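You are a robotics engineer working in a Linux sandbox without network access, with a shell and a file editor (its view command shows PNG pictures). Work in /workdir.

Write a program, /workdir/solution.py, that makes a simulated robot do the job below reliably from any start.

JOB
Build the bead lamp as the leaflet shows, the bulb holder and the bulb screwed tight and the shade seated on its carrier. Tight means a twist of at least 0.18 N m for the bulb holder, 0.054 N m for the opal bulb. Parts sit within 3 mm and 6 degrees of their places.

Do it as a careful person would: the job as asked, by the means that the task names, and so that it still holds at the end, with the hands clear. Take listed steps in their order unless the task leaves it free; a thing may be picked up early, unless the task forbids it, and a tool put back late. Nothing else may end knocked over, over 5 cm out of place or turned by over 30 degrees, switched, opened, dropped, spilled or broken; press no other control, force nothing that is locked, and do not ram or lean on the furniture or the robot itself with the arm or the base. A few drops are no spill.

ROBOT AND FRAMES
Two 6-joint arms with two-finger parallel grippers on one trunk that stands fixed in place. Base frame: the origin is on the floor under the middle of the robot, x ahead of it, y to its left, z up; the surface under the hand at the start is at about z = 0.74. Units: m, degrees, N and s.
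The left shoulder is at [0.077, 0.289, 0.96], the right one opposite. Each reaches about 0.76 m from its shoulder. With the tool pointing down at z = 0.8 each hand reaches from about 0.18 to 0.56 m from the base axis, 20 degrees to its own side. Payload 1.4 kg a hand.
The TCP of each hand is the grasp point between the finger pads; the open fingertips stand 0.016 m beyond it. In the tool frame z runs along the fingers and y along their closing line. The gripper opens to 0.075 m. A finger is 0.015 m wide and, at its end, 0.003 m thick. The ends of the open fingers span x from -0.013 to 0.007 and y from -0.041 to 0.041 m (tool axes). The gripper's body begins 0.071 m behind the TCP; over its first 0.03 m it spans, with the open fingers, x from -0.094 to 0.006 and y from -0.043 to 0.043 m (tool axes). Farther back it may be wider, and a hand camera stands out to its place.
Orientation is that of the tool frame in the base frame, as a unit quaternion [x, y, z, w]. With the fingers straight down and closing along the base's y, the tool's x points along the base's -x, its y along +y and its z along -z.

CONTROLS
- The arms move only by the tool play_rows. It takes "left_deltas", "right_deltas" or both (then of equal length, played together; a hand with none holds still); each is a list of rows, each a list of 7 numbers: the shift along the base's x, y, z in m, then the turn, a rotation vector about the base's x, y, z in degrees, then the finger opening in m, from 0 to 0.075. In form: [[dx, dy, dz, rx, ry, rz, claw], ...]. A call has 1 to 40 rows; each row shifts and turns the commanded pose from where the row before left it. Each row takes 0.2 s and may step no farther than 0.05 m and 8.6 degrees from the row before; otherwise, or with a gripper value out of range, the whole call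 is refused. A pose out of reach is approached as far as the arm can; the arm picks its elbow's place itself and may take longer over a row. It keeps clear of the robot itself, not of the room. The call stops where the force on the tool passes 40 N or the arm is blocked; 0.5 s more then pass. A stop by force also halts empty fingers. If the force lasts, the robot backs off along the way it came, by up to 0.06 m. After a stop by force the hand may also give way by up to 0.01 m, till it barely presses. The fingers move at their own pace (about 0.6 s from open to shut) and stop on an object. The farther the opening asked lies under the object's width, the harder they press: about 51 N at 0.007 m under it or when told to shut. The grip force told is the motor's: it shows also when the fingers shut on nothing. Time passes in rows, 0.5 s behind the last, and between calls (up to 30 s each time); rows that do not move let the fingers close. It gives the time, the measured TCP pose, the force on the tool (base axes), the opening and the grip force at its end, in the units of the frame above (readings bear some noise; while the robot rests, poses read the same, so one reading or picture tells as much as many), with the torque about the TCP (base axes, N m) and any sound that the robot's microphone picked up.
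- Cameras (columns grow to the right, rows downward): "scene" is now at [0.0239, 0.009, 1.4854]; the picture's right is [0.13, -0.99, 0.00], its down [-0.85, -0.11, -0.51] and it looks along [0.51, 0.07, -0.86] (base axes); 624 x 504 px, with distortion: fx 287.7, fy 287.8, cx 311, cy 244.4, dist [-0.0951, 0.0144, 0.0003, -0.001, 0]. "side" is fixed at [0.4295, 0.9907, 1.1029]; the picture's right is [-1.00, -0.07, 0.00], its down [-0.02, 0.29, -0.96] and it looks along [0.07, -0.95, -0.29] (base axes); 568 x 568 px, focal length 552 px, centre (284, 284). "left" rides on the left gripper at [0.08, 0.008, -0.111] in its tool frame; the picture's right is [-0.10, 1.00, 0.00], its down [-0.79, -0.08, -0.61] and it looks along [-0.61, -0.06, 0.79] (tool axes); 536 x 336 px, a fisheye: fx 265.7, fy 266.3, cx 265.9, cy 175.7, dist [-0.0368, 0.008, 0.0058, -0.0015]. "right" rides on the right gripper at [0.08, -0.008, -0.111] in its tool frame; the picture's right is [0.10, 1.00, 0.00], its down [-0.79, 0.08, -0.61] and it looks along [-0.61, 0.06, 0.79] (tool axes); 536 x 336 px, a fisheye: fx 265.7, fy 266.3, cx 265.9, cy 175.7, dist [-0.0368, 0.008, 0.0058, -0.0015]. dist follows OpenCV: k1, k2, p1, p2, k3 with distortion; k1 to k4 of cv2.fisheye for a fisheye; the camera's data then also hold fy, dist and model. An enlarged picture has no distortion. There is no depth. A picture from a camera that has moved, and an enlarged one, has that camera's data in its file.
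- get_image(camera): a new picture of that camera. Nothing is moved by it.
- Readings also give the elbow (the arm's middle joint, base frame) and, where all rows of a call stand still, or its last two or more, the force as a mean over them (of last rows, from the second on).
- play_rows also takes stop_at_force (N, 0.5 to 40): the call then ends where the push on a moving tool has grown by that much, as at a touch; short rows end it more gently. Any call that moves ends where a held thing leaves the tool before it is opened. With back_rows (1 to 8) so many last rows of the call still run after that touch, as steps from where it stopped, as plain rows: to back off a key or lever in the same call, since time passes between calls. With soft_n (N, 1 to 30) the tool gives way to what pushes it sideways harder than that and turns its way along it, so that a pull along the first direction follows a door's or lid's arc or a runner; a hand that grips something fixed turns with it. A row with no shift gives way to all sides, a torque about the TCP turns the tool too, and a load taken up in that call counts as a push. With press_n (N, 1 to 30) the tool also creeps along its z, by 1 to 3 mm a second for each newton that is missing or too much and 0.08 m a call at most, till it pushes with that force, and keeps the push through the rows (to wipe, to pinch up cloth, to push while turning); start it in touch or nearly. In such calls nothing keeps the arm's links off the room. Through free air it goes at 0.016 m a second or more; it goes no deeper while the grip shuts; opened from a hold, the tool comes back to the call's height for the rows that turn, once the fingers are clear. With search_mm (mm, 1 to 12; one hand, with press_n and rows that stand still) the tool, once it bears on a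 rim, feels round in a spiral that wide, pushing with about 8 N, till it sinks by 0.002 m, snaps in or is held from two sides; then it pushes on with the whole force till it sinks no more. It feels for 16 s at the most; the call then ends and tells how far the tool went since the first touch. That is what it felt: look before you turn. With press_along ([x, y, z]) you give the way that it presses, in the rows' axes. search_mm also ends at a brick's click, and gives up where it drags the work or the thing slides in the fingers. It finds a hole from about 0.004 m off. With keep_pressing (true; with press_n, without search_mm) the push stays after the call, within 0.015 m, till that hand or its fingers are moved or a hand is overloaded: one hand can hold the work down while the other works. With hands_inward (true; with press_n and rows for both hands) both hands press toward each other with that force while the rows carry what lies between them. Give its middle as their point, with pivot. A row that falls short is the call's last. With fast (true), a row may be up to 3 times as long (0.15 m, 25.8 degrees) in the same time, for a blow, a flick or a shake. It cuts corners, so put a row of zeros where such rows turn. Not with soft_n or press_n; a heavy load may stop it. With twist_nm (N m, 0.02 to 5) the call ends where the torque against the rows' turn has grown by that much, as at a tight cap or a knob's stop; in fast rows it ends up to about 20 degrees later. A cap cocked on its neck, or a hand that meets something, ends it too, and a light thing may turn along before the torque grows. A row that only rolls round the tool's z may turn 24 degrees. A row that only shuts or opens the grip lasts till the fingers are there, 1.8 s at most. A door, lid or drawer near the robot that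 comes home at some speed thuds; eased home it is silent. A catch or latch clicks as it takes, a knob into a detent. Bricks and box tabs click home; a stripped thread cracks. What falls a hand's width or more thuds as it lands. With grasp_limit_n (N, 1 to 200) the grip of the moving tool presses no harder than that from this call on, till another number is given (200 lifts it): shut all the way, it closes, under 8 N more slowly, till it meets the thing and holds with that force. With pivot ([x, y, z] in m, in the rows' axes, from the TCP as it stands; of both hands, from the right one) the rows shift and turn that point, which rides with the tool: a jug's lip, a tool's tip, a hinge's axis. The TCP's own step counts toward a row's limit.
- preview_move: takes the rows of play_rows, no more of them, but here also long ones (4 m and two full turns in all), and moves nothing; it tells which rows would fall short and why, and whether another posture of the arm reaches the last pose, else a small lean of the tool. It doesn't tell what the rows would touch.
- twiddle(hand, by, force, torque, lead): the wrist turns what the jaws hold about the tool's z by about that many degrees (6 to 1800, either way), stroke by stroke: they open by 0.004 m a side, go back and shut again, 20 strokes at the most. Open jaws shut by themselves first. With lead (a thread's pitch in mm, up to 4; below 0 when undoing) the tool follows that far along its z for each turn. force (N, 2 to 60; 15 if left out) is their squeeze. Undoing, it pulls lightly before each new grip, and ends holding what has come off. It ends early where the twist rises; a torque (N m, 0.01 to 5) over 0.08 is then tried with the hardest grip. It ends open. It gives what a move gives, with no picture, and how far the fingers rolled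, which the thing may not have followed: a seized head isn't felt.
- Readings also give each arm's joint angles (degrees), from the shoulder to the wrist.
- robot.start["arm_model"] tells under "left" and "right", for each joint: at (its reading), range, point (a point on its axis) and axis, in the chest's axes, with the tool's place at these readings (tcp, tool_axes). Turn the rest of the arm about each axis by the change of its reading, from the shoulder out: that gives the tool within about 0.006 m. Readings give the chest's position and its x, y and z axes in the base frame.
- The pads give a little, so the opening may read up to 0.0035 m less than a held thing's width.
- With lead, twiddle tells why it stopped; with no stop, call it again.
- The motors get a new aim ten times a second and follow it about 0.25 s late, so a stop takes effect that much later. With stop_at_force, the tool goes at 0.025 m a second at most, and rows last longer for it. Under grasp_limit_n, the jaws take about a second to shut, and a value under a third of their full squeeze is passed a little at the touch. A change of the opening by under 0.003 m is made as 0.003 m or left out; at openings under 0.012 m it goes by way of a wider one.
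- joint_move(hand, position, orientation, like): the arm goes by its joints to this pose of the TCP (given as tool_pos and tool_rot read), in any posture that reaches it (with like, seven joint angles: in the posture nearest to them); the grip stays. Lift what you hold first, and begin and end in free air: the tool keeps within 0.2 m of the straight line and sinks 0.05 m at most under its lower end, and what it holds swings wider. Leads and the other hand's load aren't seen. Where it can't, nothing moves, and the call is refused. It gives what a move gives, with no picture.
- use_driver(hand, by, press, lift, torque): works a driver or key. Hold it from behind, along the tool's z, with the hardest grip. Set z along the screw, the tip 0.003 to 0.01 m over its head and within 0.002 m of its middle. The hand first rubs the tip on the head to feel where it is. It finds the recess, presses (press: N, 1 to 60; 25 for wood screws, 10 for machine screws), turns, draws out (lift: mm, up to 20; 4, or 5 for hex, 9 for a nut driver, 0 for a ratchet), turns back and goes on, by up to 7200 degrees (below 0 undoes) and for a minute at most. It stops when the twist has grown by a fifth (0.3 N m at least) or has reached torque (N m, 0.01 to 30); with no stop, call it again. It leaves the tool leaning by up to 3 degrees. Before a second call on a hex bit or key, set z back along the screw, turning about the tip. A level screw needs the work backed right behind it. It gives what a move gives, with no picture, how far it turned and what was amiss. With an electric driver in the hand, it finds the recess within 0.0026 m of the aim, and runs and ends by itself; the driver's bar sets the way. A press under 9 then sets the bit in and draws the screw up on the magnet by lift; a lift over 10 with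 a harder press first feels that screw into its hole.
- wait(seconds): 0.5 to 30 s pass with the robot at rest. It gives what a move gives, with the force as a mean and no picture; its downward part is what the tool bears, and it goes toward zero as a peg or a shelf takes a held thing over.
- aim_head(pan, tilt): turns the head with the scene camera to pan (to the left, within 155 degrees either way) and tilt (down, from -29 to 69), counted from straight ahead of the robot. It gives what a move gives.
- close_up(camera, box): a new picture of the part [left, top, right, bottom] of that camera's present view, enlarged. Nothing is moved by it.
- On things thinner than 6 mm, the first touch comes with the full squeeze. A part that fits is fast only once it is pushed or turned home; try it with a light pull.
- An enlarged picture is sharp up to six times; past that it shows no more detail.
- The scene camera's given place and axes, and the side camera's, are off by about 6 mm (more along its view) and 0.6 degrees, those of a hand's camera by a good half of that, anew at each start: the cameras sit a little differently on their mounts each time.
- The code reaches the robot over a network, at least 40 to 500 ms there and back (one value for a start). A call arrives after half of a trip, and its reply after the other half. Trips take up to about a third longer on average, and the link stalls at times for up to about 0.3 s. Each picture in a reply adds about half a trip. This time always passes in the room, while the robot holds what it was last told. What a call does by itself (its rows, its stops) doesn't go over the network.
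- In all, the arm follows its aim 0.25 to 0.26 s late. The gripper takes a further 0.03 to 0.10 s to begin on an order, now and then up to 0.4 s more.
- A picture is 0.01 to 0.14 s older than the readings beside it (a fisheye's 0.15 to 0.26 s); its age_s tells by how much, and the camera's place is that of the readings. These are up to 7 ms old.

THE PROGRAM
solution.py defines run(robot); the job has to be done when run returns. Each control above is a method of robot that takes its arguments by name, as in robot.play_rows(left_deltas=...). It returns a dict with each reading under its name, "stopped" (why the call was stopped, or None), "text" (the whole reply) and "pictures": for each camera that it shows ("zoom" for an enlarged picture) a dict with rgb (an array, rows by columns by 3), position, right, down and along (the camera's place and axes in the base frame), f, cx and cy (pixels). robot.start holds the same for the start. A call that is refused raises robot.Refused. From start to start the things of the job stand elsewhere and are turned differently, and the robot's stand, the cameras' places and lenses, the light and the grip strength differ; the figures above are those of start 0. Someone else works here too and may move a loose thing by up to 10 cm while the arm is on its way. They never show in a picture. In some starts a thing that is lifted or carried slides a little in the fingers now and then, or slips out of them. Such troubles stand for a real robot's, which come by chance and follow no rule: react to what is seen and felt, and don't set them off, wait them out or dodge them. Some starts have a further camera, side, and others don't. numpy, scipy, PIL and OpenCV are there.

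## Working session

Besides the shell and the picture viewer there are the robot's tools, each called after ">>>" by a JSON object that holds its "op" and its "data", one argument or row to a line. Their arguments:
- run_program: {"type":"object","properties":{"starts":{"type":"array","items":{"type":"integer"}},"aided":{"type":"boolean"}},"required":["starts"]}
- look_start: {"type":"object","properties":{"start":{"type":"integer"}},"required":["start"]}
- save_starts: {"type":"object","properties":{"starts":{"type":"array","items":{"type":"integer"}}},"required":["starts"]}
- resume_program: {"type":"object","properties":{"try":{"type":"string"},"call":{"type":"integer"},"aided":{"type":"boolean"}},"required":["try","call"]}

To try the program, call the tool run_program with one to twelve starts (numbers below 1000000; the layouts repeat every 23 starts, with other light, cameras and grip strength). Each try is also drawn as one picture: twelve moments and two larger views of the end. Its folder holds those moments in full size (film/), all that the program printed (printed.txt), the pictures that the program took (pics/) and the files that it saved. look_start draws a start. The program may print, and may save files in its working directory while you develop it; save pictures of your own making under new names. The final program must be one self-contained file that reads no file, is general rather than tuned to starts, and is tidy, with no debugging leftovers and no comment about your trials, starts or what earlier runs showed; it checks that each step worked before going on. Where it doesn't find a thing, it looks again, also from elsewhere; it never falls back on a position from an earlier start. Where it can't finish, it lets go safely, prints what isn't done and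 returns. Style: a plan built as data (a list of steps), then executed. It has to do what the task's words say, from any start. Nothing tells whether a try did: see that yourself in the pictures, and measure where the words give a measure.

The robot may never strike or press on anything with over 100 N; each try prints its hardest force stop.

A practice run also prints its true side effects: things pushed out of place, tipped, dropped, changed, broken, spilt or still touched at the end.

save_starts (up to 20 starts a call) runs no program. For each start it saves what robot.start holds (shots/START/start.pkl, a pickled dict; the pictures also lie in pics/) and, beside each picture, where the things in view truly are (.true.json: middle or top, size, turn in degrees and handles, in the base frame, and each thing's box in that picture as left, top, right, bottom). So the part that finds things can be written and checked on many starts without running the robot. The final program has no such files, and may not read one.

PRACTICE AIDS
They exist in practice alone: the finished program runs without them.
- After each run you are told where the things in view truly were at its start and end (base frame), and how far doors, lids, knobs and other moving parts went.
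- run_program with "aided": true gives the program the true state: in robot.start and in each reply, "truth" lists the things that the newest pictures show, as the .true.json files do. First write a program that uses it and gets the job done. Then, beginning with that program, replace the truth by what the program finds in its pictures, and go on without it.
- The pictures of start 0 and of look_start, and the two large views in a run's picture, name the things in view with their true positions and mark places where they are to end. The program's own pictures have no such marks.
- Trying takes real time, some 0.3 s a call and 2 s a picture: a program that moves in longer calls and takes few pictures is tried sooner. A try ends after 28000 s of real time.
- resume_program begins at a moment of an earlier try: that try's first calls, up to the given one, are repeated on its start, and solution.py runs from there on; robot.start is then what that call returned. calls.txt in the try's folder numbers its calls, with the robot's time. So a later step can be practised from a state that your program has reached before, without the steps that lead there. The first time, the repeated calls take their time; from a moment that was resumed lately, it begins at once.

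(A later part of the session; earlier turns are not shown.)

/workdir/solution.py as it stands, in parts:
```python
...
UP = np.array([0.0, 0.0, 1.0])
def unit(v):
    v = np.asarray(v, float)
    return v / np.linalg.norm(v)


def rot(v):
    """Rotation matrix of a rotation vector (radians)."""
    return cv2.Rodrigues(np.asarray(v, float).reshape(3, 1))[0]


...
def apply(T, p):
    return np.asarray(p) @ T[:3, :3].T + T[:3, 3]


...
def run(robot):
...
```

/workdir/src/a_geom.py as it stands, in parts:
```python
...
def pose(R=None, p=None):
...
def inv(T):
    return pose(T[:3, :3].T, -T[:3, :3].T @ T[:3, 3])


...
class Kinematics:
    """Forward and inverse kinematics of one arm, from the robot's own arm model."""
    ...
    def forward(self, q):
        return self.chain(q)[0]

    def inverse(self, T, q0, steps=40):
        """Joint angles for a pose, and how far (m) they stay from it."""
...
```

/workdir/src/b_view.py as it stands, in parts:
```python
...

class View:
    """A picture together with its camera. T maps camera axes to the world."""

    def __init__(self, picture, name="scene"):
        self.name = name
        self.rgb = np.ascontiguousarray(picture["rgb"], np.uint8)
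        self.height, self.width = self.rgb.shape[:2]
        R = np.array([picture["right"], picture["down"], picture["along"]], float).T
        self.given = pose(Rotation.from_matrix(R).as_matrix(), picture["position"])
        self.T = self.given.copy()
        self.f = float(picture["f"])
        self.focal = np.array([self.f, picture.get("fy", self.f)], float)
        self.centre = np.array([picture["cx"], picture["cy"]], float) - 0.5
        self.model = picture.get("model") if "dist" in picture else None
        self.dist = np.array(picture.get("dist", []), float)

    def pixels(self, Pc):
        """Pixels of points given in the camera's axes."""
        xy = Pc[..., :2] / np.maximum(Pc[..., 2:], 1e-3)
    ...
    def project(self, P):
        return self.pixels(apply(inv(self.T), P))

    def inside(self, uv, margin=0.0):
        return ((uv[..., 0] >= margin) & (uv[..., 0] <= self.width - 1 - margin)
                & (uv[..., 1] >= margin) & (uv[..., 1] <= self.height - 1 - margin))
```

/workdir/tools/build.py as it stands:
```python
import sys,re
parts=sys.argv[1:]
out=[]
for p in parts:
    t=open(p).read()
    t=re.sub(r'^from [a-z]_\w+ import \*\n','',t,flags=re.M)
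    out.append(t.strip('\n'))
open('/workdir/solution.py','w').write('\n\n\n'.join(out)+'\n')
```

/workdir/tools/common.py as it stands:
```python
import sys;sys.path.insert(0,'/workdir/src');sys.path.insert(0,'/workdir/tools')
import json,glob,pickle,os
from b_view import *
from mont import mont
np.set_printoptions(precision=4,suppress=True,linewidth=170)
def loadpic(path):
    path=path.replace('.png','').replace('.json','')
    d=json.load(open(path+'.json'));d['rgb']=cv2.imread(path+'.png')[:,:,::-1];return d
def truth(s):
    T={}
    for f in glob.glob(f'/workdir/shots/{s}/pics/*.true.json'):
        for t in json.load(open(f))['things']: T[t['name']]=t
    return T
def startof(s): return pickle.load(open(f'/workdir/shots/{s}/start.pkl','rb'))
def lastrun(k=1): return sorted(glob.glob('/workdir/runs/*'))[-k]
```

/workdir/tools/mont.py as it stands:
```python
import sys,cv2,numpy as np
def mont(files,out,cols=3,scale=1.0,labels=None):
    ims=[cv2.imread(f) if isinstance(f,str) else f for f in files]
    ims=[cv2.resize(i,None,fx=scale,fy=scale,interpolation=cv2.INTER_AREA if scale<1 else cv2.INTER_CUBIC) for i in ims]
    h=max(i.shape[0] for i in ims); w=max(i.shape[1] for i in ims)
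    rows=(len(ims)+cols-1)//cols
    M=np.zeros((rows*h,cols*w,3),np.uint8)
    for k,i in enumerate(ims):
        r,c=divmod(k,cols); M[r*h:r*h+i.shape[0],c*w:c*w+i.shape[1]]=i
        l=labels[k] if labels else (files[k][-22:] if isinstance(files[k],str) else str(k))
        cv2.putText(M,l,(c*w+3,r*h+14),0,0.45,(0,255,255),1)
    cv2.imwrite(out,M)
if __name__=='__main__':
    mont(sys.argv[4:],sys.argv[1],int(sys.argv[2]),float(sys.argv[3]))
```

```bash
cd /workdir; cat > tools/t2.py <<'E'
from common import *
v=View(loadpic('/workdir/runs/005_start21/pics/098_right'))
d=startof(21);v0=View(d['pictures']['right']);T0=pose(Rotation.from_quat(d['right_tool_rot']).as_matrix(),d['right_tool_pos'])
print('last TCP in the hung run',(v.T@inv(inv(T0)@v0.T))[:3,3])
print(inv(T0)@v0.T)
for s in (5,18):
    st,am,log=pickle.load(open(f'/workdir/runs/005_start{s}/log.pkl','rb'))
    K={h:Kinematics(startof(s),h) for h in('left','right')}
    prev={}
    for l in log:
        if l[0]=='move' and l[1]=='left':
            h=l[1];q=np.radians(l[3][h+'_joint angles'])[Kinematics.JOINTS];qc,_=K[h].inverse(l[2],q)
            Tm=pose(Rotation.from_quat(l[3][h+'_tool_rot']).as_matrix(),l[3][h+'_tool_pos']);F=K[h].forward(q)
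            if h in prev and s==5: print(np.sign(q-prev[h]).astype(int),np.round(np.degrees(qc-q),2),np.round(1e3*(Tm[:3,3]-l[2][:3,3]),1),'fk',np.round(1e3*(F[:3,3]-Tm[:3,3]),1),np.round(l[3][h+'_force'],0))
            prev[h]=q
E
python3 tools/t2.py
```

```text
last TCP in the hung run [ 0.3529 -0.1658  0.9543]
[[ 0.0961 -0.7863 -0.6103  0.0806]
 [ 0.9954  0.0761  0.0588 -0.0082]
 [ 0.0002 -0.6131  0.79   -0.1115]
 [ 0.      0.      0.      1.    ]]
[ 1  1 -1 -1 -1  1] [ 0.42  0.31 -0.25 -0.66 -0.44  0.54] [-5.1  2.3 -0.5] fk [0.5 0.4 0.1] [-4.  0. -2.]
[ 1  1 -1 -1  1 -1] [ 0.2   0.9  -0.95 -0.06  0.27 -0.25] [-3.4  3.4 -0.1] fk [0.2 0.  0.7] [-3.  2. -2.]
[-1 -1  1  1 -1  1] [-0.03 -0.52  0.44  0.26 -0.37  0.53] [ 3.4  0.6 -0.8] fk [ 0.   0.1 -0. ] [ 4. -1.  1.]
[ 1 -1  1 -1  1 -1] [ 0.47 -0.1  -0.02 -0.04  0.69 -0.24] [-0.4  0.8 -1.9] fk [0.2 0.3 0.1] [ 2. -3.  1.]
[-1 -1 -1  1 -1  1] [-0.24 -0.53 -0.51  0.26 -0.46  0.37] [-0.8  0.6 -4.4] fk [ 0. -0. -0.] [ 0. -1. -3.]
[ 1  1 -1 -1 -1  1] [-0.17  0.58 -0.52 -0.45 -0.47  0.13] [-2.3  3.1  0.5] fk [-0.3 -0.  -0.5] [-1.  2.  1.]
[-1  1 -1  1 -1 -1] [-0.17  1.17 -1.02  0.4  -0.42 -0.43] [-1.2  1.2  4.1] fk [-0.5 -0.2  0.3] [-5.  5. -2.]
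[-1 -1  1  1  1  1] [-0.15 -0.58  0.22  0.41  0.48  0.47] [ 1.8 -3.  -1.3] fk [0.  0.3 0.1] [ 4. -2.  3.]
[-1  1 -1 -1 -1 -1] [-0.24  0.57 -0.49 -0.22 -0.77 -0.39] [-3.6 -0.1  0.2] fk [0.2 0.3 0.5] [-5. -2. -2.]
[ 1 -1  1 -1  1  1] [ 0.38 -0.51  0.49 -0.49  0.57  0.43] [0.2 0.1 0.2] fk [0.1 0.2 0.2] [ 3. -1.  2.]
[-1  1 -1  1 -1 -1] [-0.12  0.76 -0.49  0.16 -0.42 -0.37] [-1.5  0.6  2.7] fk [-0.  -0.1  0.5] [-3.  0. -1.]
[ 1  1 -1 -1  1  1] [ 0.05 -0.79  1.08 -0.88  0.49  0.17] [-1.5 -0.2 -2.2] fk [ 0.3  0.2 -0.2] [ 4. -4.  2.]
[-1 -1  1 -1 -1 -1] [-0.19 -0.48  0.48 -0.49 -0.42 -0.17] [-0.1 -0.1 -0.9] fk [ 0.1 -0.   0.3] [ 4. -1.  2.]
[ 1  1 -1  1  1 -1] [ 0.14  0.31 -0.18 -0.08  0.48 -0.23] [-0.9  0.5  1.1] fk [-0.2  0.3 -0.1] [-1.  3. -2.]
[-1 -1  1  1 -1  1] [-0.1 -0.4  0.5  0.3 -0.5  0.7] [0.2 3.6 0.9] fk [ 0.4  0.2 -0.2] [2. 2. 2.]
```

```bash
cd /workdir; cat > exp/watchdog.py <<'E'
import os as _os, threading as _th, faulthandler as _fh, sys as _sys
def watchdog(seconds):
    _fh.dump_traceback_later(seconds, exit=True, file=open('watchdog.txt','w'))
    t=_th.Timer(seconds+5,lambda:_os._exit(3));t.daemon=True;t.start()
E
cat > src/c_shapes.py <<'E'
from b_view import *
from scipy.spatial import ConvexHull


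class Piece:
    """A convex piece of a thing, or (with facing) a flat mark on one such as a hole."""

    def __init__(self, points, colour, coarse=None, facing=None):
        self.points, self.colour, self.facing = np.asarray(points, float), colour, facing
        self.middle = (self.points.min(0) + self.points.max(0)) / 2
        self.radius = np.linalg.norm(self.points - self.middle, axis=1).max()
        if facing is None:
            planes = ConvexHull(self.points if coarse is None else coarse).equations
            self.planes = np.unique(planes.round(5), axis=0)

    def hides(self, eye, points, margin):
        """Which of the points this piece, grown by margin, hides from the eye."""
        n, d = self.planes[:, :3], self.planes[:, 3] - margin
        rays = points - eye
        speed = rays @ n.T
        t = -(n @ eye + d) / np.where(np.abs(speed) < 1e-12, 1e-12, speed)
        enter = np.where(speed < 0, t, 0.0).max(1)
        leave = np.where(speed >= 0, t, 1.0).min(1)
        return enter < np.minimum(leave, 1.0)


def rings(profile, count):
    a = np.arange(count) * 2 * np.pi / count
    return np.array([[r * c, r * s, z] for r, z in profile
                     for c, s in zip(np.cos(a), np.sin(a))]) / 1000


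def lathe(profile, colour):
    """A turned piece from (radius, height) pairs in mm."""
    few = list(profile[::max(1, len(profile) // 7)]) + [profile[-1]]
    return Piece(rings(profile, 72), colour, rings(few, 16))


def disc(radius, z, colour, facing=1):
    return Piece(rings([(radius, z)], 72), colour, facing=np.array([0.0, 0.0, facing]))


def prism(outline, low, high, colour, turn=0.0):
    """An (x, z) outline in mm drawn out along y, then turned about z by degrees."""
    points = np.array([[x, y, z] for x, z in outline for y in (low, high)]) / 1000
    return Piece(points @ rot(UP * np.radians(turn)).T, colour)


def oval(radius, half, z, power, count=33):
    a = np.linspace(-np.pi / 2, np.pi / 2, count)
    r, h = np.abs(np.cos(a)), np.abs(np.sin(a))
    s = (r ** power + h ** power) ** (-1 / power)
    return list(zip(np.maximum(radius * r * s, 0.01), z + half * np.sin(a) * s))


class Thing:
    """A rigid thing: its pieces and its pose T."""

    def __init__(self, name, pieces, T=None):
        self.name, self.pieces = name, pieces
        self.T = np.eye(4) if T is None else T.copy()
        corners = np.vstack([p.points for p in pieces])
        self.middle = (corners.min(0) + corners.max(0)) / 2
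        self.radius = np.linalg.norm(corners - self.middle, axis=1).max()

    @property
    def centre(self):
        return apply(self.T, self.middle)

    @property
    def axis(self):
        return self.T[:3, 2]

    def at(self, z):
        """The point of its axis at this height (m) over its lower end."""
        return self.T[:3, 3] + z * self.T[:3, 2]
E
cat > src/d_fit.py <<'E'
from c_shapes import *


def outline(view, thing, others=(), spacing=5.0, most=90):
    """Visible edge points of a thing: world points, pixels, outward normals, colour names."""
    M = inv(view.T) @ thing.T
    eye = inv(M)[:3, 3]
    found = []
    for piece in thing.pieces:
        if piece.facing is not None and piece.facing @ unit(eye - piece.middle) < 0.2:
            continue
        Pc = apply(M, piece.points)
        if Pc[:, 2].min() < 0.012:
            continue
        ring = cv2.convexHull((1000 * Pc[:, :2] / Pc[:, 2:]).astype(np.float32), returnPoints=False)[:, 0]
        ring = np.r_[ring, ring[0]]
        uv = view.pixels(Pc[ring])
        length = np.r_[0, np.cumsum(np.linalg.norm(np.diff(uv, axis=0), axis=1) + 1e-9)]
        count = int(np.clip(length[-1] / spacing, 8, most))
        s = (np.arange(count) + 0.37) * length[-1] / count
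        P, before, after = (np.stack([np.interp(s + d, length, piece.points[ring, k], period=length[-1])
                                      for k in range(3)], 1) for d in (0, -1.5, 1.5))
        tangent = view.pixels(apply(M, after)) - view.pixels(apply(M, before))
        normal = tangent[:, ::-1] * [1, -1] / (np.linalg.norm(tangent, axis=1, keepdims=True) + 1e-9)
        keep = view.inside(view.pixels(apply(M, P)), 4)
        for other in thing.pieces:
            if other is not piece and other.facing is None:
                mark = piece.facing is not None
                keep &= ~other.hides(eye, P + 0.002 * piece.facing if mark else P, -0.0001 if mark else 0.0004)
        found.append((P[keep], normal[keep], np.full(keep.sum(), piece.colour, object)))
    if not found:
        return np.zeros((0, 3)), np.zeros((0, 2)), np.zeros((0, 2)), np.zeros(0, object)
    P, normal, colour = (np.concatenate(part) for part in zip(*found))
    P = apply(thing.T, P)
    keep = np.ones(len(P), bool)
    rays = P - view.T[:3, 3]
    rays /= np.linalg.norm(rays, axis=1, keepdims=True)
    for other in others:
        if other is thing:
            continue
        back = inv(other.T)
        for piece in other.pieces:
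            if piece.facing is None:
                towards = apply(other.T, piece.middle) - view.T[:3, 3]
                near = keep & (towards @ towards - (rays @ towards) ** 2 < (piece.radius + 0.004) ** 2)
                if near.any():
                    margin = 0.002 if piece.colour == "robot" else 0.0005
                    keep[near] = ~piece.hides(apply(back, view.T[:3, 3]), apply(back, P[near]), margin)
    return P[keep], view.project(P[keep]), normal[keep], colour[keep]


def sample(image, uv):
    uv = uv.astype(np.float32)
    flat = uv.reshape(len(uv), -1, 2)
    out = cv2.remap(image, flat[..., 0], flat[..., 1], cv2.INTER_LINEAR, borderMode=cv2.BORDER_REPLICATE)
    return out.reshape(uv.shape[:-1] + image.shape[2:])


def snap(view, uv, normal, colour, reach):
    """For each edge point: the offset (px) of the likeliest edge along its normal, and its quality."""
    half = int(reach) + 7
    s = np.arange(-half, half + 1.0)
    tangent = normal[:, ::-1] * [1, -1]
    line = uv[:, None] + s[None, :, None] * normal[:, None]
    tones = np.mean([sample(view.tones, line + k * tangent[:, None]) for k in (-2, -1, 0, 1, 2)], 0)
    edge = np.linalg.norm(ndimage.gaussian_filter1d(tones, 1.0, axis=1, order=1), axis=2)
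    within = np.roll(ndimage.uniform_filter1d(tones, 3, axis=1), 3, axis=1)
    quality = edge / (edge + EDGE)
    for name in set(colour):
        quality[colour == name] *= likeness(within[colour == name], name)
    peak = (edge >= np.roll(edge, 1, 1)) & (edge > np.roll(edge, -1, 1)) & (np.abs(s) <= reach + 0.5)
    best = np.argmax(peak * quality * np.exp(-0.5 * (s / reach) ** 2), 1).clip(1, 2 * half - 1)
    rows = np.arange(len(uv))
    a, b, c = (edge[rows, best + k] for k in (-1, 0, 1))
    offset = s[best] + np.clip(0.5 * (a - c) / np.minimum(a - 2 * b + c, -1e-9), -0.5, 0.5)
    return offset, (peak * quality)[rows, best]


def slide(view, uv, normal, colour, reach):
    """The shift (px) of a whole outline that fits the picture best, and its score."""
    k = max(1.0, reach / 18)
    tones = cv2.resize(view.tones, None, fx=1 / k, fy=1 / k, interpolation=cv2.INTER_AREA)
    tones = cv2.GaussianBlur(tones, (0, 0), 0.9)
    gx, gy = (cv2.Sobel(tones, -1, i, 1 - i, scale=0.125) for i in (1, 0))
    n = int(reach / k) + 1
    like = {name: likeness(tones, name).astype(np.float32) for name in set(colour)}
    size = (2 * n + 1, 2 * n + 1)
    total = np.zeros(size)
    step = max(1, len(uv) // 120)
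    for p, d, name in zip(((uv + 0.5) / k - 0.5)[::step], normal[::step], colour[::step]):
        ex, ey = (cv2.getRectSubPix(g, size, tuple(p)) for g in (gx, gy))
        across, along = (np.linalg.norm(ex * a + ey * b, axis=2) for a, b in (d, (-d[1], d[0])))
        edge = np.maximum(across - along, 0)
        total += edge / (edge + EDGE) * cv2.getRectSubPix(like[name], size, tuple(p - 2 * d))
    total /= len(uv[::step])
    gy, gx = np.mgrid[-n:n + 1, -n:n + 1]
    i = np.argmax(total * (1 - 0.15 * (gx * gx + gy * gy) / n ** 2))
    return np.array([gx.flat[i], gy.flat[i]]) * k, total.flat[i]


class Free:
    """Views and things that may move together: about a point, by so many m and degrees along axes."""

    def __init__(self, members, point, shift, turn, axes=None):
        self.members, self.point = members, np.array(point, float)
        self.axes = np.eye(3) if axes is None else axes.copy()
        self.sigma = np.r_[np.broadcast_to(shift, 3), np.radians(np.broadcast_to(turn, 3))]
        self.x = np.zeros(6)
        self.cov = np.diag(self.sigma ** 2)

    def move(self, dx):
        self.x += dx
        shift, R = self.axes @ (dx * self.sigma)[:3], rot(self.axes @ (dx * self.sigma)[3:])
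        for member in self.members:
            member.T = pose(R, self.point + shift - R @ self.point) @ member.T
        self.point = self.point + shift


def edge_rows(view, thing, frees, P, normal):
    """How the edge points move along their normals (px) with each freedom."""
    uv = view.project(P)
    g = np.stack([((view.project(P + 1e-5 * e) - uv) * normal).sum(1) for e in np.eye(3)], 1) / 1e-5
    rows = []
    for free in frees:
        sign = any(m is thing for m in free.members) - any(m is view for m in free.members)
        rows.append(sign * free.sigma * np.c_[g @ free.axes, np.cross(P - free.point, g) @ free.axes])
    return np.hstack(rows), np.linalg.norm(g, axis=1)


def fit(pairs, frees, others=(), search=0.0, reaches=(0.004, 0.002, 0.001, 0.0006)):
    """Move the freedoms till each (view, thing) pair's outline lies on the picture's edges.

    With search (m), each outline is first slid to its best place that near. Gives for
    each pair the share of its outline that was met, and the number of its points."""
    for reach in ([search] if search else []) + list(reaches):
        sliding = search and reach == search
        J, r, w, scale, spans = [], [], [], [], []
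        for view, thing in pairs:
            P, uv, normal, colour = outline(view, thing, others)
            spans.append(len(P) if len(P) >= 8 else 0)
            if not spans[-1]:
                continue
            rows, gain = edge_rows(view, thing, frees, P, normal)
            gain = np.median(gain)
            if sliding:
                shift, score = slide(view, uv, normal, colour, reach * gain)
                offset, quality = normal @ shift, np.full(len(P), score)
                spread = max(2.0, 0.15 * reach * gain)
            else:
                pixels = float(np.clip(reach * gain, 2.5, 40))
                offset, quality = snap(view, uv, normal, colour, pixels)
                spread = pixels / 3
            noise = math.hypot(0.35, 0.00012 * gain) * max(1.0, math.sqrt(len(P) / 25))
            J.append(rows)
            r.append(offset)
            w.append(np.c_[quality, np.full(len(P), noise ** -2)])
            scale.append(np.full(len(P), spread))
        if not J:
            return [(0.0, 0)] * len(pairs)
        J, r, w, scale = np.vstack(J), np.concatenate(r), np.vstack(w), np.concatenate(scale)
        x = np.concatenate([free.x for free in frees])
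        dx = np.zeros(len(x))
        for widen in (8, 4, 2, 1, 1, 0.7) if sliding else (2, 1, 1, 0.7):
            weight = w[:, 0] ** 2 * w[:, 1] / (1 + ((r - J @ dx) / (scale * widen)) ** 2) ** 2
            H = (J.T * weight) @ J + np.eye(len(x))
            dx = np.linalg.solve(H, (J.T * weight) @ r - x)
        cov = np.linalg.inv(H)
        for i, free in enumerate(frees):
            free.move(dx[6 * i:6 * i + 6])
            free.cov = cov[6 * i:6 * i + 6, 6 * i:6 * i + 6] * np.outer(free.sigma, free.sigma)
    met = (w[:, 0] > 0.3) & (np.abs(r - J @ dx) < np.maximum(1.2 * scale, 1.0))
    return [(float(part.mean()) if len(part) else 0.0, len(part)) for part in np.split(met, np.cumsum(spans)[:-1])]
E
python3 - <<'E'
import re
t=open('/workdir/src/b_view.py').read()
t=t.replace('''        self.dist = np.array(picture.get("dist", []), float)
''','''        self.dist = np.array(picture.get("dist", []), float)
        logs = np.log(cv2.GaussianBlur(self.rgb.astype(np.float32), (0, 0), 0.6) + 12)
        self.tones = logs @ TONES - np.float32(0 if table is None else table)
''').replace('def __init__(self, picture, name="scene"):','def __init__(self, picture, name="scene", table=None):').replace('''

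class View:''','''

# Log RGB to tones: brightness, red over green, green over blue.
TONES = np.array([[1 / 3, 2, 0], [1 / 3, -2, 2], [1 / 3, 0, -2]], np.float32)
EDGE = 0.025


def likeness(tones, colour):
    return np.ones(tones.shape[:-1], np.float32)


class View:''')
open('/workdir/src/b_view.py','w').write(t)
E
cat > tools/shapes0.py <<'E'
from common import *
from d_fit import *
def bead(R,H,c):
    return lambda p:[lathe([(r,min(max(z,0),H)) for r,z in oval(R,H/2*p['k'],H/2,p['n'])],c),disc(p['h'],H-p['d'],'hole')]
def carrier(p):
    o=[lathe([(p['R'],0),(p['R'],p['H']-.7),(p['R']-.7,p['H'])],'brass'),disc(p['h'],p['H'],'hole')]
    for t in(0,90,180,270):
        o+=[prism([(10,0),(p['L'],0),(p['L'],p['t']),(10,p['t'])],-p['w'],p['w'],'brass',t),
            prism([(p['L']-3,p['t']),(p['L'],0),(p['L2'],p['H2']),(p['L2']-3,p['H2']+.5)],-p['w'],p['w'],'brass',t)]
    return o
M={'weighted lamp foot':(lambda p:[lathe([(p['R']-1,0),(p['R'],1),(p['R'],p['H']-p['c']),(p['R']-p['c'],p['H'])],'foot'),lathe([(p['r'],p['H']),(p['r'],169),(p['r']-1,170)],'brass')],dict(R=66,H=18,c=1,r=5),85),
'blue lamp bead':(bead(29,38,'blue'),dict(n=3,k=1.0,h=6.5,d=0.5),19),'cream lamp bead':(bead(26,33,'cream'),dict(n=3,k=1.0,h=6.5,d=0.5),16.5),
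'red lamp bead':(bead(23,29,'red'),dict(n=3,k=1.0,h=6.5,d=0.5),14.5),'green lamp bead':(bead(20,24,'green'),dict(n=3,k=1.0,h=6.5,d=0.5),12),
'brass shade carrier':(carrier,dict(R=13,H=15,h=6,L=83,t=3,w=4,L2=87.5,H2=15),8),
'coiled rope shade':(lambda p:[lathe([(p['R']-2,0),(p['R'],3),(p['r'],p['z'])],'rope'),lathe([(p['r2'],p['z']),(p['r3'],130),(p['r3']-2,132)],'rope'),disc(p['h'],132,'hole')],dict(R=79,r=24,z=118,r2=23,r3=25,h=21),66),
'bulb holder':(lambda p:[lathe([(p['r0'],0),(p['R'],p['z1']),(p['R'],p['z2'])],'brass'),lathe([(p['R2'],p['z2']),(p['R2'],42)],'black'),disc(p['h'],0,'hole',-1)],dict(r0=10,R=13.5,z1=5,z2=13,R2=13.2,h=4.5),21),
'opal bulb':(lambda p:[lathe(oval(p['R'],p['R'],47.5,2),'opal'),lathe([(p['r1'],p['z1']),(p['r2'],p['z1']+3),(p['r3'],31)],'opal'),lathe([(p['r0'],0),(p['r'],3),(p['r'],p['z1'])],'steel')],dict(R=22.5,r1=7,z1=17,r2=9,r3=13,r0=3,r=6.9),35)}
def truepose(t,h):
    R=rot(UP*np.radians(t['yaw']))@rot([0,np.radians(t['tilt']),0])
    return pose(R,np.array(t['centre'])-R[:,2]*h/1000)
def draw(v,things,others=(),scale=1,im=None):
    im=cv2.resize(v.rgb[:,:,::-1].copy(),None,fx=scale,fy=scale,interpolation=cv2.INTER_CUBIC)
    for t in things:
        for p in outline(v,t,others)[1]: cv2.circle(im,tuple(((p+.5)*scale*16-8).astype(int)),14,(0,255,0),-1,cv2.LINE_AA,4)
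    return im
def pics(run):
    st,am,log=pickle.load(open(run+'/log.pkl','rb'))
    fs=[f for f in sorted(glob.glob(run+'/pics/*.png')) if not os.path.basename(f).startswith('000')]
    return [(l,f) for l,f in zip([l for l in log if l[0]=='pic'],fs)]
E
cat > tools/t3.py <<'E'
from shapes0 import *
import time
ims=[]
for s in(18,5):
  for l,f in pics(f'/workdir/runs/005_start{s}'):
    if l[2] in ('bulb holder','opal bulb','brass shade carrier') and (s==18 or l[1]=='side'):
        t=truth(s)[l[2]];print(s,l[1],t['name'],t['yaw'],t['tilt'])
        mk,p,h=M[l[2]];v=View(loadpic(f));th=Thing(l[2],mk(p),truepose(t,h))
        ims.append(draw(v,[th]))
mont(ims,'/workdir/view/a.png',5,0.6)
E
python3 tools/t3.py
```

```text
18 scene brass shade carrier 32.0 0
18 scene bulb holder 67.0 90
18 scene opal bulb 50.0 71
18 side brass shade carrier 32.0 0
18 side bulb holder 67.0 90
18 side opal bulb 50.0 71
5 side brass shade carrier 96.0 0
5 side bulb holder 150.0 90
5 side opal bulb -89.0 71
```

View /workdir/view/a.png

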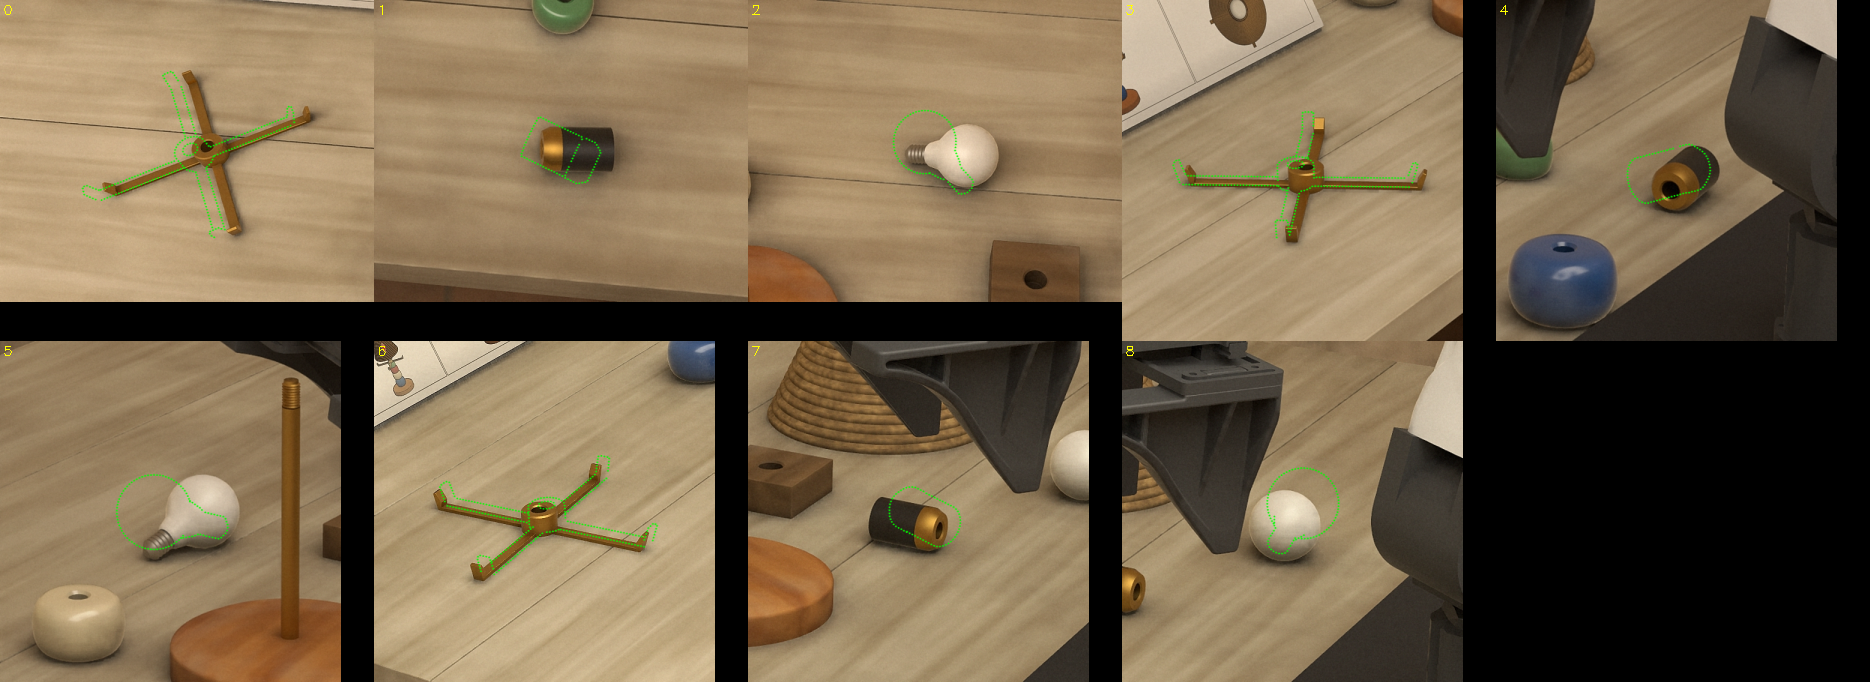

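```bash
cd /workdir; cat > tools/t3.py <<'E'
from shapes0 import *
from scipy.spatial import cKDTree
import time
ims=[];obs={};AZ={}
for s in(18,5):
  for l,f in pics(f'/workdir/runs/005_start{s}'):
    if l[2] in M:
        t=dict(truth(s)[l[2]]);mk,p,h=M[l[2]];v=View(loadpic(f))
        best=None
        yaws=[t['yaw']] if t['tilt']<10 else [AZ[s,l[2]]] if (s,l[2]) in AZ else range(0,360,20)
        for yaw in yaws:
            t['yaw']=yaw;th=Thing(l[2],mk(p),truepose(t,h))
            r=fit([(v,th)],[Free([th],th.centre,[.01,.01,.003],[2,2,10] if t['tilt'] else [1,1,2],None)] if 0 else [Free([v],v.T[:3,3],0.002,[.6,.6,.3],v.T[:3,:3]),Free([th],th.centre,0,[0,0,8 if t['tilt'] else .5])],search=0.016)
            if best is None or r[0][0]>best[0]: best=(r[0][0],th,v.T.copy(),np.degrees(np.arctan2(th.axis[1],th.axis[0])))
            v.T=v.given.copy()
        v.T=best[2];AZ[s,l[2]]=best[3]
        if best[0]>0.55: obs.setdefault(l[2],[]).append((v,best[1]))
        print(s,l[1],l[2][:12],round(best[0],2),end='; ')
print(AZ)
res={}
for n,(mk,p,h) in M.items():
    p=dict(p);ks=list(p)
    for it in range(6):
        H=np.diag([1/(0.1 if k=='k' else 2.)**2 for k in ks])*0.3;g=np.zeros(len(ks));rms=[]
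        for v,th in obs[n]:
            th.pieces=mk(p)
            fr=[Free([v],v.T[:3,3],0.001,[.3,.3,.3],v.T[:3,:3]),Free([th],th.centre,0,[.3,.3,2])]
            fit([(v,th)],fr,reaches=(0.002,0.001))
            P,uv,nr,col=outline(v,th,(),3,300);Jp,gain=edge_rows(v,th,fr,P,nr);gain=np.median(gain)
            off,q=snap(v,uv,nr,col,max(3,gain*(0.003 if it<3 else 0.001)))
            J=[]
            for k in ks:
                e=0.005 if k=='k' else 0.1;p2=dict(p);p2[k]+=e
                _,u2,n2,_=outline(v,Thing(n,mk(p2),th.T),(),0.7,2000)
                d,i=cKDTree(np.c_[u2,n2*8]).query(np.c_[uv,nr*8]);J.append(np.where(d<2,((u2[i]-uv)*n2[i]).sum(1)/e,0))
            J=np.array(J).T;w=q**2/(1+(off/(gain*(0.0015 if it<3 else 0.0005)))**2)**2
            A=np.linalg.inv((Jp.T*w)@Jp+np.eye(12)*5);B=(Jp.T*w)@J
            H+=(J.T*w)@J-B.T@A@B;g+=(J.T*w)@off-B.T@A@((Jp.T*w)@off);rms.append(round(np.median(abs(off))/gain*1e3,2))
        d=np.linalg.solve(H,g)
        for k,x in zip(ks,d): p[k]+=x
    print(n,{k:round(float(x),2) for k,x in p.items()},rms);res[n]=p
    for v,th in obs[n][:2]:
        th.pieces=mk(p);uv=outline(v,th)[1];lo=(uv.min(0)-10).clip(0).astype(int);hi=(uv.max(0)+10).astype(int);sc=380/(hi-lo).max()
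        im=draw(v,[th],scale=sc);ims.append(im[int(lo[1]*sc):int(hi[1]*sc),int(lo[0]*sc):int(hi[0]*sc)])
pickle.dump((res,AZ),open('/workdir/tools/shapes.pkl','wb'))
mont(ims,'/workdir/view/a.png',5,1)
E
timeout 550 python3 tools/t3.py | sed 's/np.float64//g'
```

```text
18 scene weighted lam 0.72; 18 scene blue lamp be 0.43; 18 scene cream lamp b 0.65; 18 scene red lamp bea 0.64; 18 scene green lamp b 0.59; 18 scene brass shade  0.69; 18 scene coiled rope  0.44; 18 scene bulb holder 0.58; 18 scene opal bulb 0.87; 18 side weighted lam 0.6; 18 side blue lamp be 0.31; 18 side cream lamp b 0.51; 18 side red lamp bea 0.48; 18 side green lamp b 0.44; 18 side brass shade  0.53; 18 side coiled rope  0.43; 18 side bulb holder 0.77; 18 side opal bulb 0.92; 5 scene weighted lam 0.81; 5 scene blue lamp be 0.6; 5 scene cream lamp b 0.67; 5 scene red lamp bea 0.57; 5 scene green lamp b 0.47; 5 scene brass shade  0.54; 5 scene coiled rope  0.53; 5 scene bulb holder 0.55; 5 scene opal bulb 0.81; 5 side weighted lam 0.69; 5 side blue lamp be 0.34; 5 side cream lamp b 0.46; 5 side red lamp bea 0.45; 5 side green lamp b 0.43; 5 side brass shade  0.56; 5 side coiled rope  0.55; 5 side bulb holder 0.59; 5 side opal bulb 0.97; {(18, 'weighted lamp foot'): (0.0), (18, 'blue lamp bead'): (0.0), (18, 'cream lamp bead'): (0.0), (18, 'red lamp bead'): (0.0), (18, 'green lamp bead'): (0.0), (18, 'brass shade carrier'): (0.0), (18, 'coiled rope shade'): (0.0), (18, 'bulb holder'): (94.87161680787806), (18, 'opal bulb'): (-103.76512955493602), (5, 'weighted lamp foot'): (0.0), (5, 'blue lamp bead'): (0.0), (5, 'cream lamp bead'): (0.0), (5, 'red lamp bead'): (0.0), (5, 'green lamp bead'): (0.0), (5, 'brass shade carrier'): (0.0), (5, 'coiled rope shade'): (0.0), (5, 'bulb holder'): (1.8131170174925522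), (5, 'opal bulb'): (115.00301572202063)}
weighted lamp foot {'R': 65.78, 'H': 20.43, 'c': 2.95, 'r': 4.63} [(0.05), (0.05), (0.05), (0.11)]
blue lamp bead {'n': 2.03, 'k': 0.86, 'h': 5.52, 'd': 1.09} [(0.39)]
cream lamp bead {'n': 2.13, 'k': 1.46, 'h': 5.49, 'd': 1.5} [(0.08), (0.05)]
red lamp bead {'n': 1.67, 'k': 1.83, 'h': 3.8, 'd': 1.22} [(0.16), (0.12)]
green lamp bead {'n': 1.73, 'k': 1.87, 'h': 5.42, 'd': 2.15} [(0.16)]
brass shade carrier {'R': 12.9, 'H': 15.11, 'h': 5.24, 'L': 82.9, 't': 2.46, 'w': 3.75, 'L2': 87.07, 'H2': 12.51} [(0.03), (0.03)]Traceback (most recent call last):
  File "/workdir/tools/t3.py", line 25, in <module>
    for v,th in obs[n]:
                ~~~^^^
KeyError: 'coiled rope shade'
```

View /workdir/view/a.png

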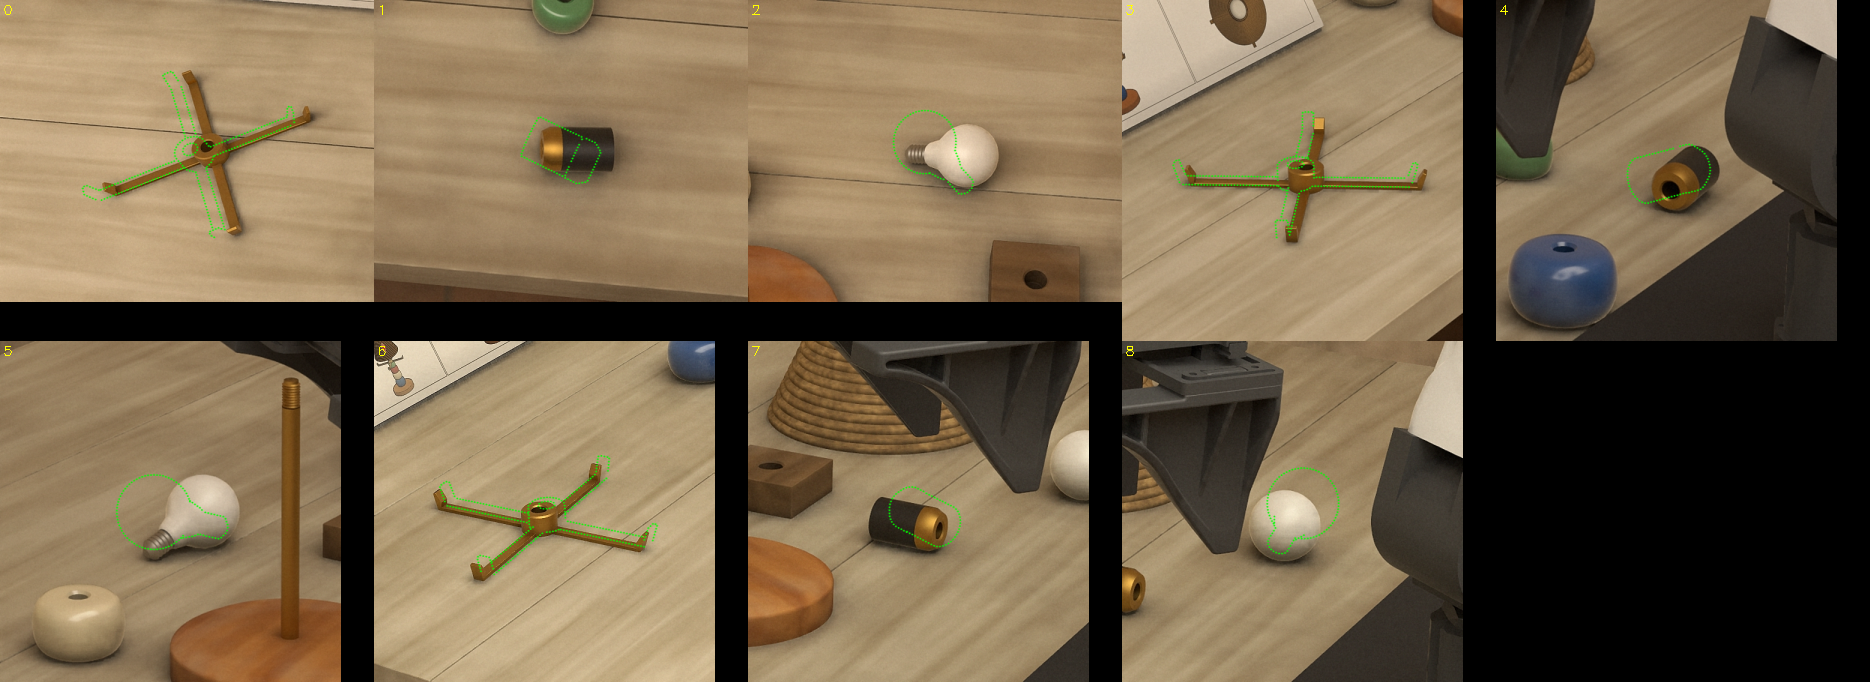

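```bash
cd /workdir; python3 - <<'E'
t=open('tools/shapes0.py').read()
t=t.replace("oval(R,H/2*p['k']","oval(p['R'],H/2*p['k']")
for R,c in((29,'blue'),(26,'cream'),(23,'red'),(20,'green')):
    t=t.replace("'%s'),dict(n=3,k=1.0,h=6.5,d=0.5)"%c,"'%s'),dict(R=%.1f,n=2.8,k=1.0,h=5.5,d=1)"%(c,R*.95))
t=t.replace("dict(R=66,H=18,c=1,r=5)","dict(R=66,H=18,c=1,r=4.7)")
open('tools/shapes0.py','w').write(t)
t=open('tools/t3.py').read()
t=t.replace("AZ={}","AZ={(18,'bulb holder'):-87,(5,'bulb holder'):0,(18,'opal bulb'):-104,(5,'opal bulb'):115}").replace("best[0]>0.55","best[0]>0.2").replace("print(AZ)","print()").replace("        print(s,l[1],l[2][:12],round(best[0],2),end='; ')\n","").replace("range(6)","range(8)").replace("it<3","it<4")
t=t.replace("obs[n][:2]","obs[n][2:4] if 'bead' not in n else obs[n][3:4]").replace("380/","460/").replace("a.png',5","a.png',4")
open('tools/t3.py','w').write(t)
E
rm view/a.png; timeout 550 python3 tools/t3.py | sed 's/np.float64//g'
```

```text
weighted lamp foot {'R': 65.77, 'H': 20.56, 'c': 3.02, 'r': 4.63} [(0.05), (0.05), (0.05), (0.11)]
blue lamp bead {'R': 28.06, 'n': 3.32, 'k': 1.01, 'h': 5.28, 'd': 0.11} [(0.14), (0.14), (0.2), (0.16)]
cream lamp bead {'R': 25.63, 'n': 3.0, 'k': 1.13, 'h': 5.24, 'd': 1.06} [(0.11), (0.07), (0.09)]
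red lamp bead {'R': 21.81, 'n': 6.19, 'k': 0.85, 'h': 5.45, 'd': 0.74} [(0.1), (0.27), (0.15)]
green lamp bead {'R': 19.17, 'n': 5.54, 'k': 0.89, 'h': 5.49, 'd': 1.53} [(0.21), (0.24), (0.21), (0.27)]
brass shade carrier {'R': 12.84, 'H': 15.0, 'h': 5.23, 'L': 82.83, 't': 2.34, 'w': 3.74, 'L2': 86.9, 'H2': 12.45} [(0.05), (0.1), (0.04), (0.05)]
coiled rope shade {'R': 77.23, 'r': 26.7, 'z': 116.13, 'r2': 23.79, 'r3': 26.64, 'h': 22.61} [(0.09), (0.42), (0.07), (0.22)]
bulb holder {'r0': 11.12, 'R': 13.07, 'z1': 5.88, 'z2': 12.83, 'R2': 13.01, 'h': 5.1} [(0.06), (0.11), (0.11), (0.09)]
opal bulb {'R': 22.42, 'r1': 5.97, 'z1': 15.39, 'r2': 8.38, 'r3': 12.76, 'r0': 3.47, 'r': 6.64} [(0.06), (0.06), (0.04), (0.04)]
```

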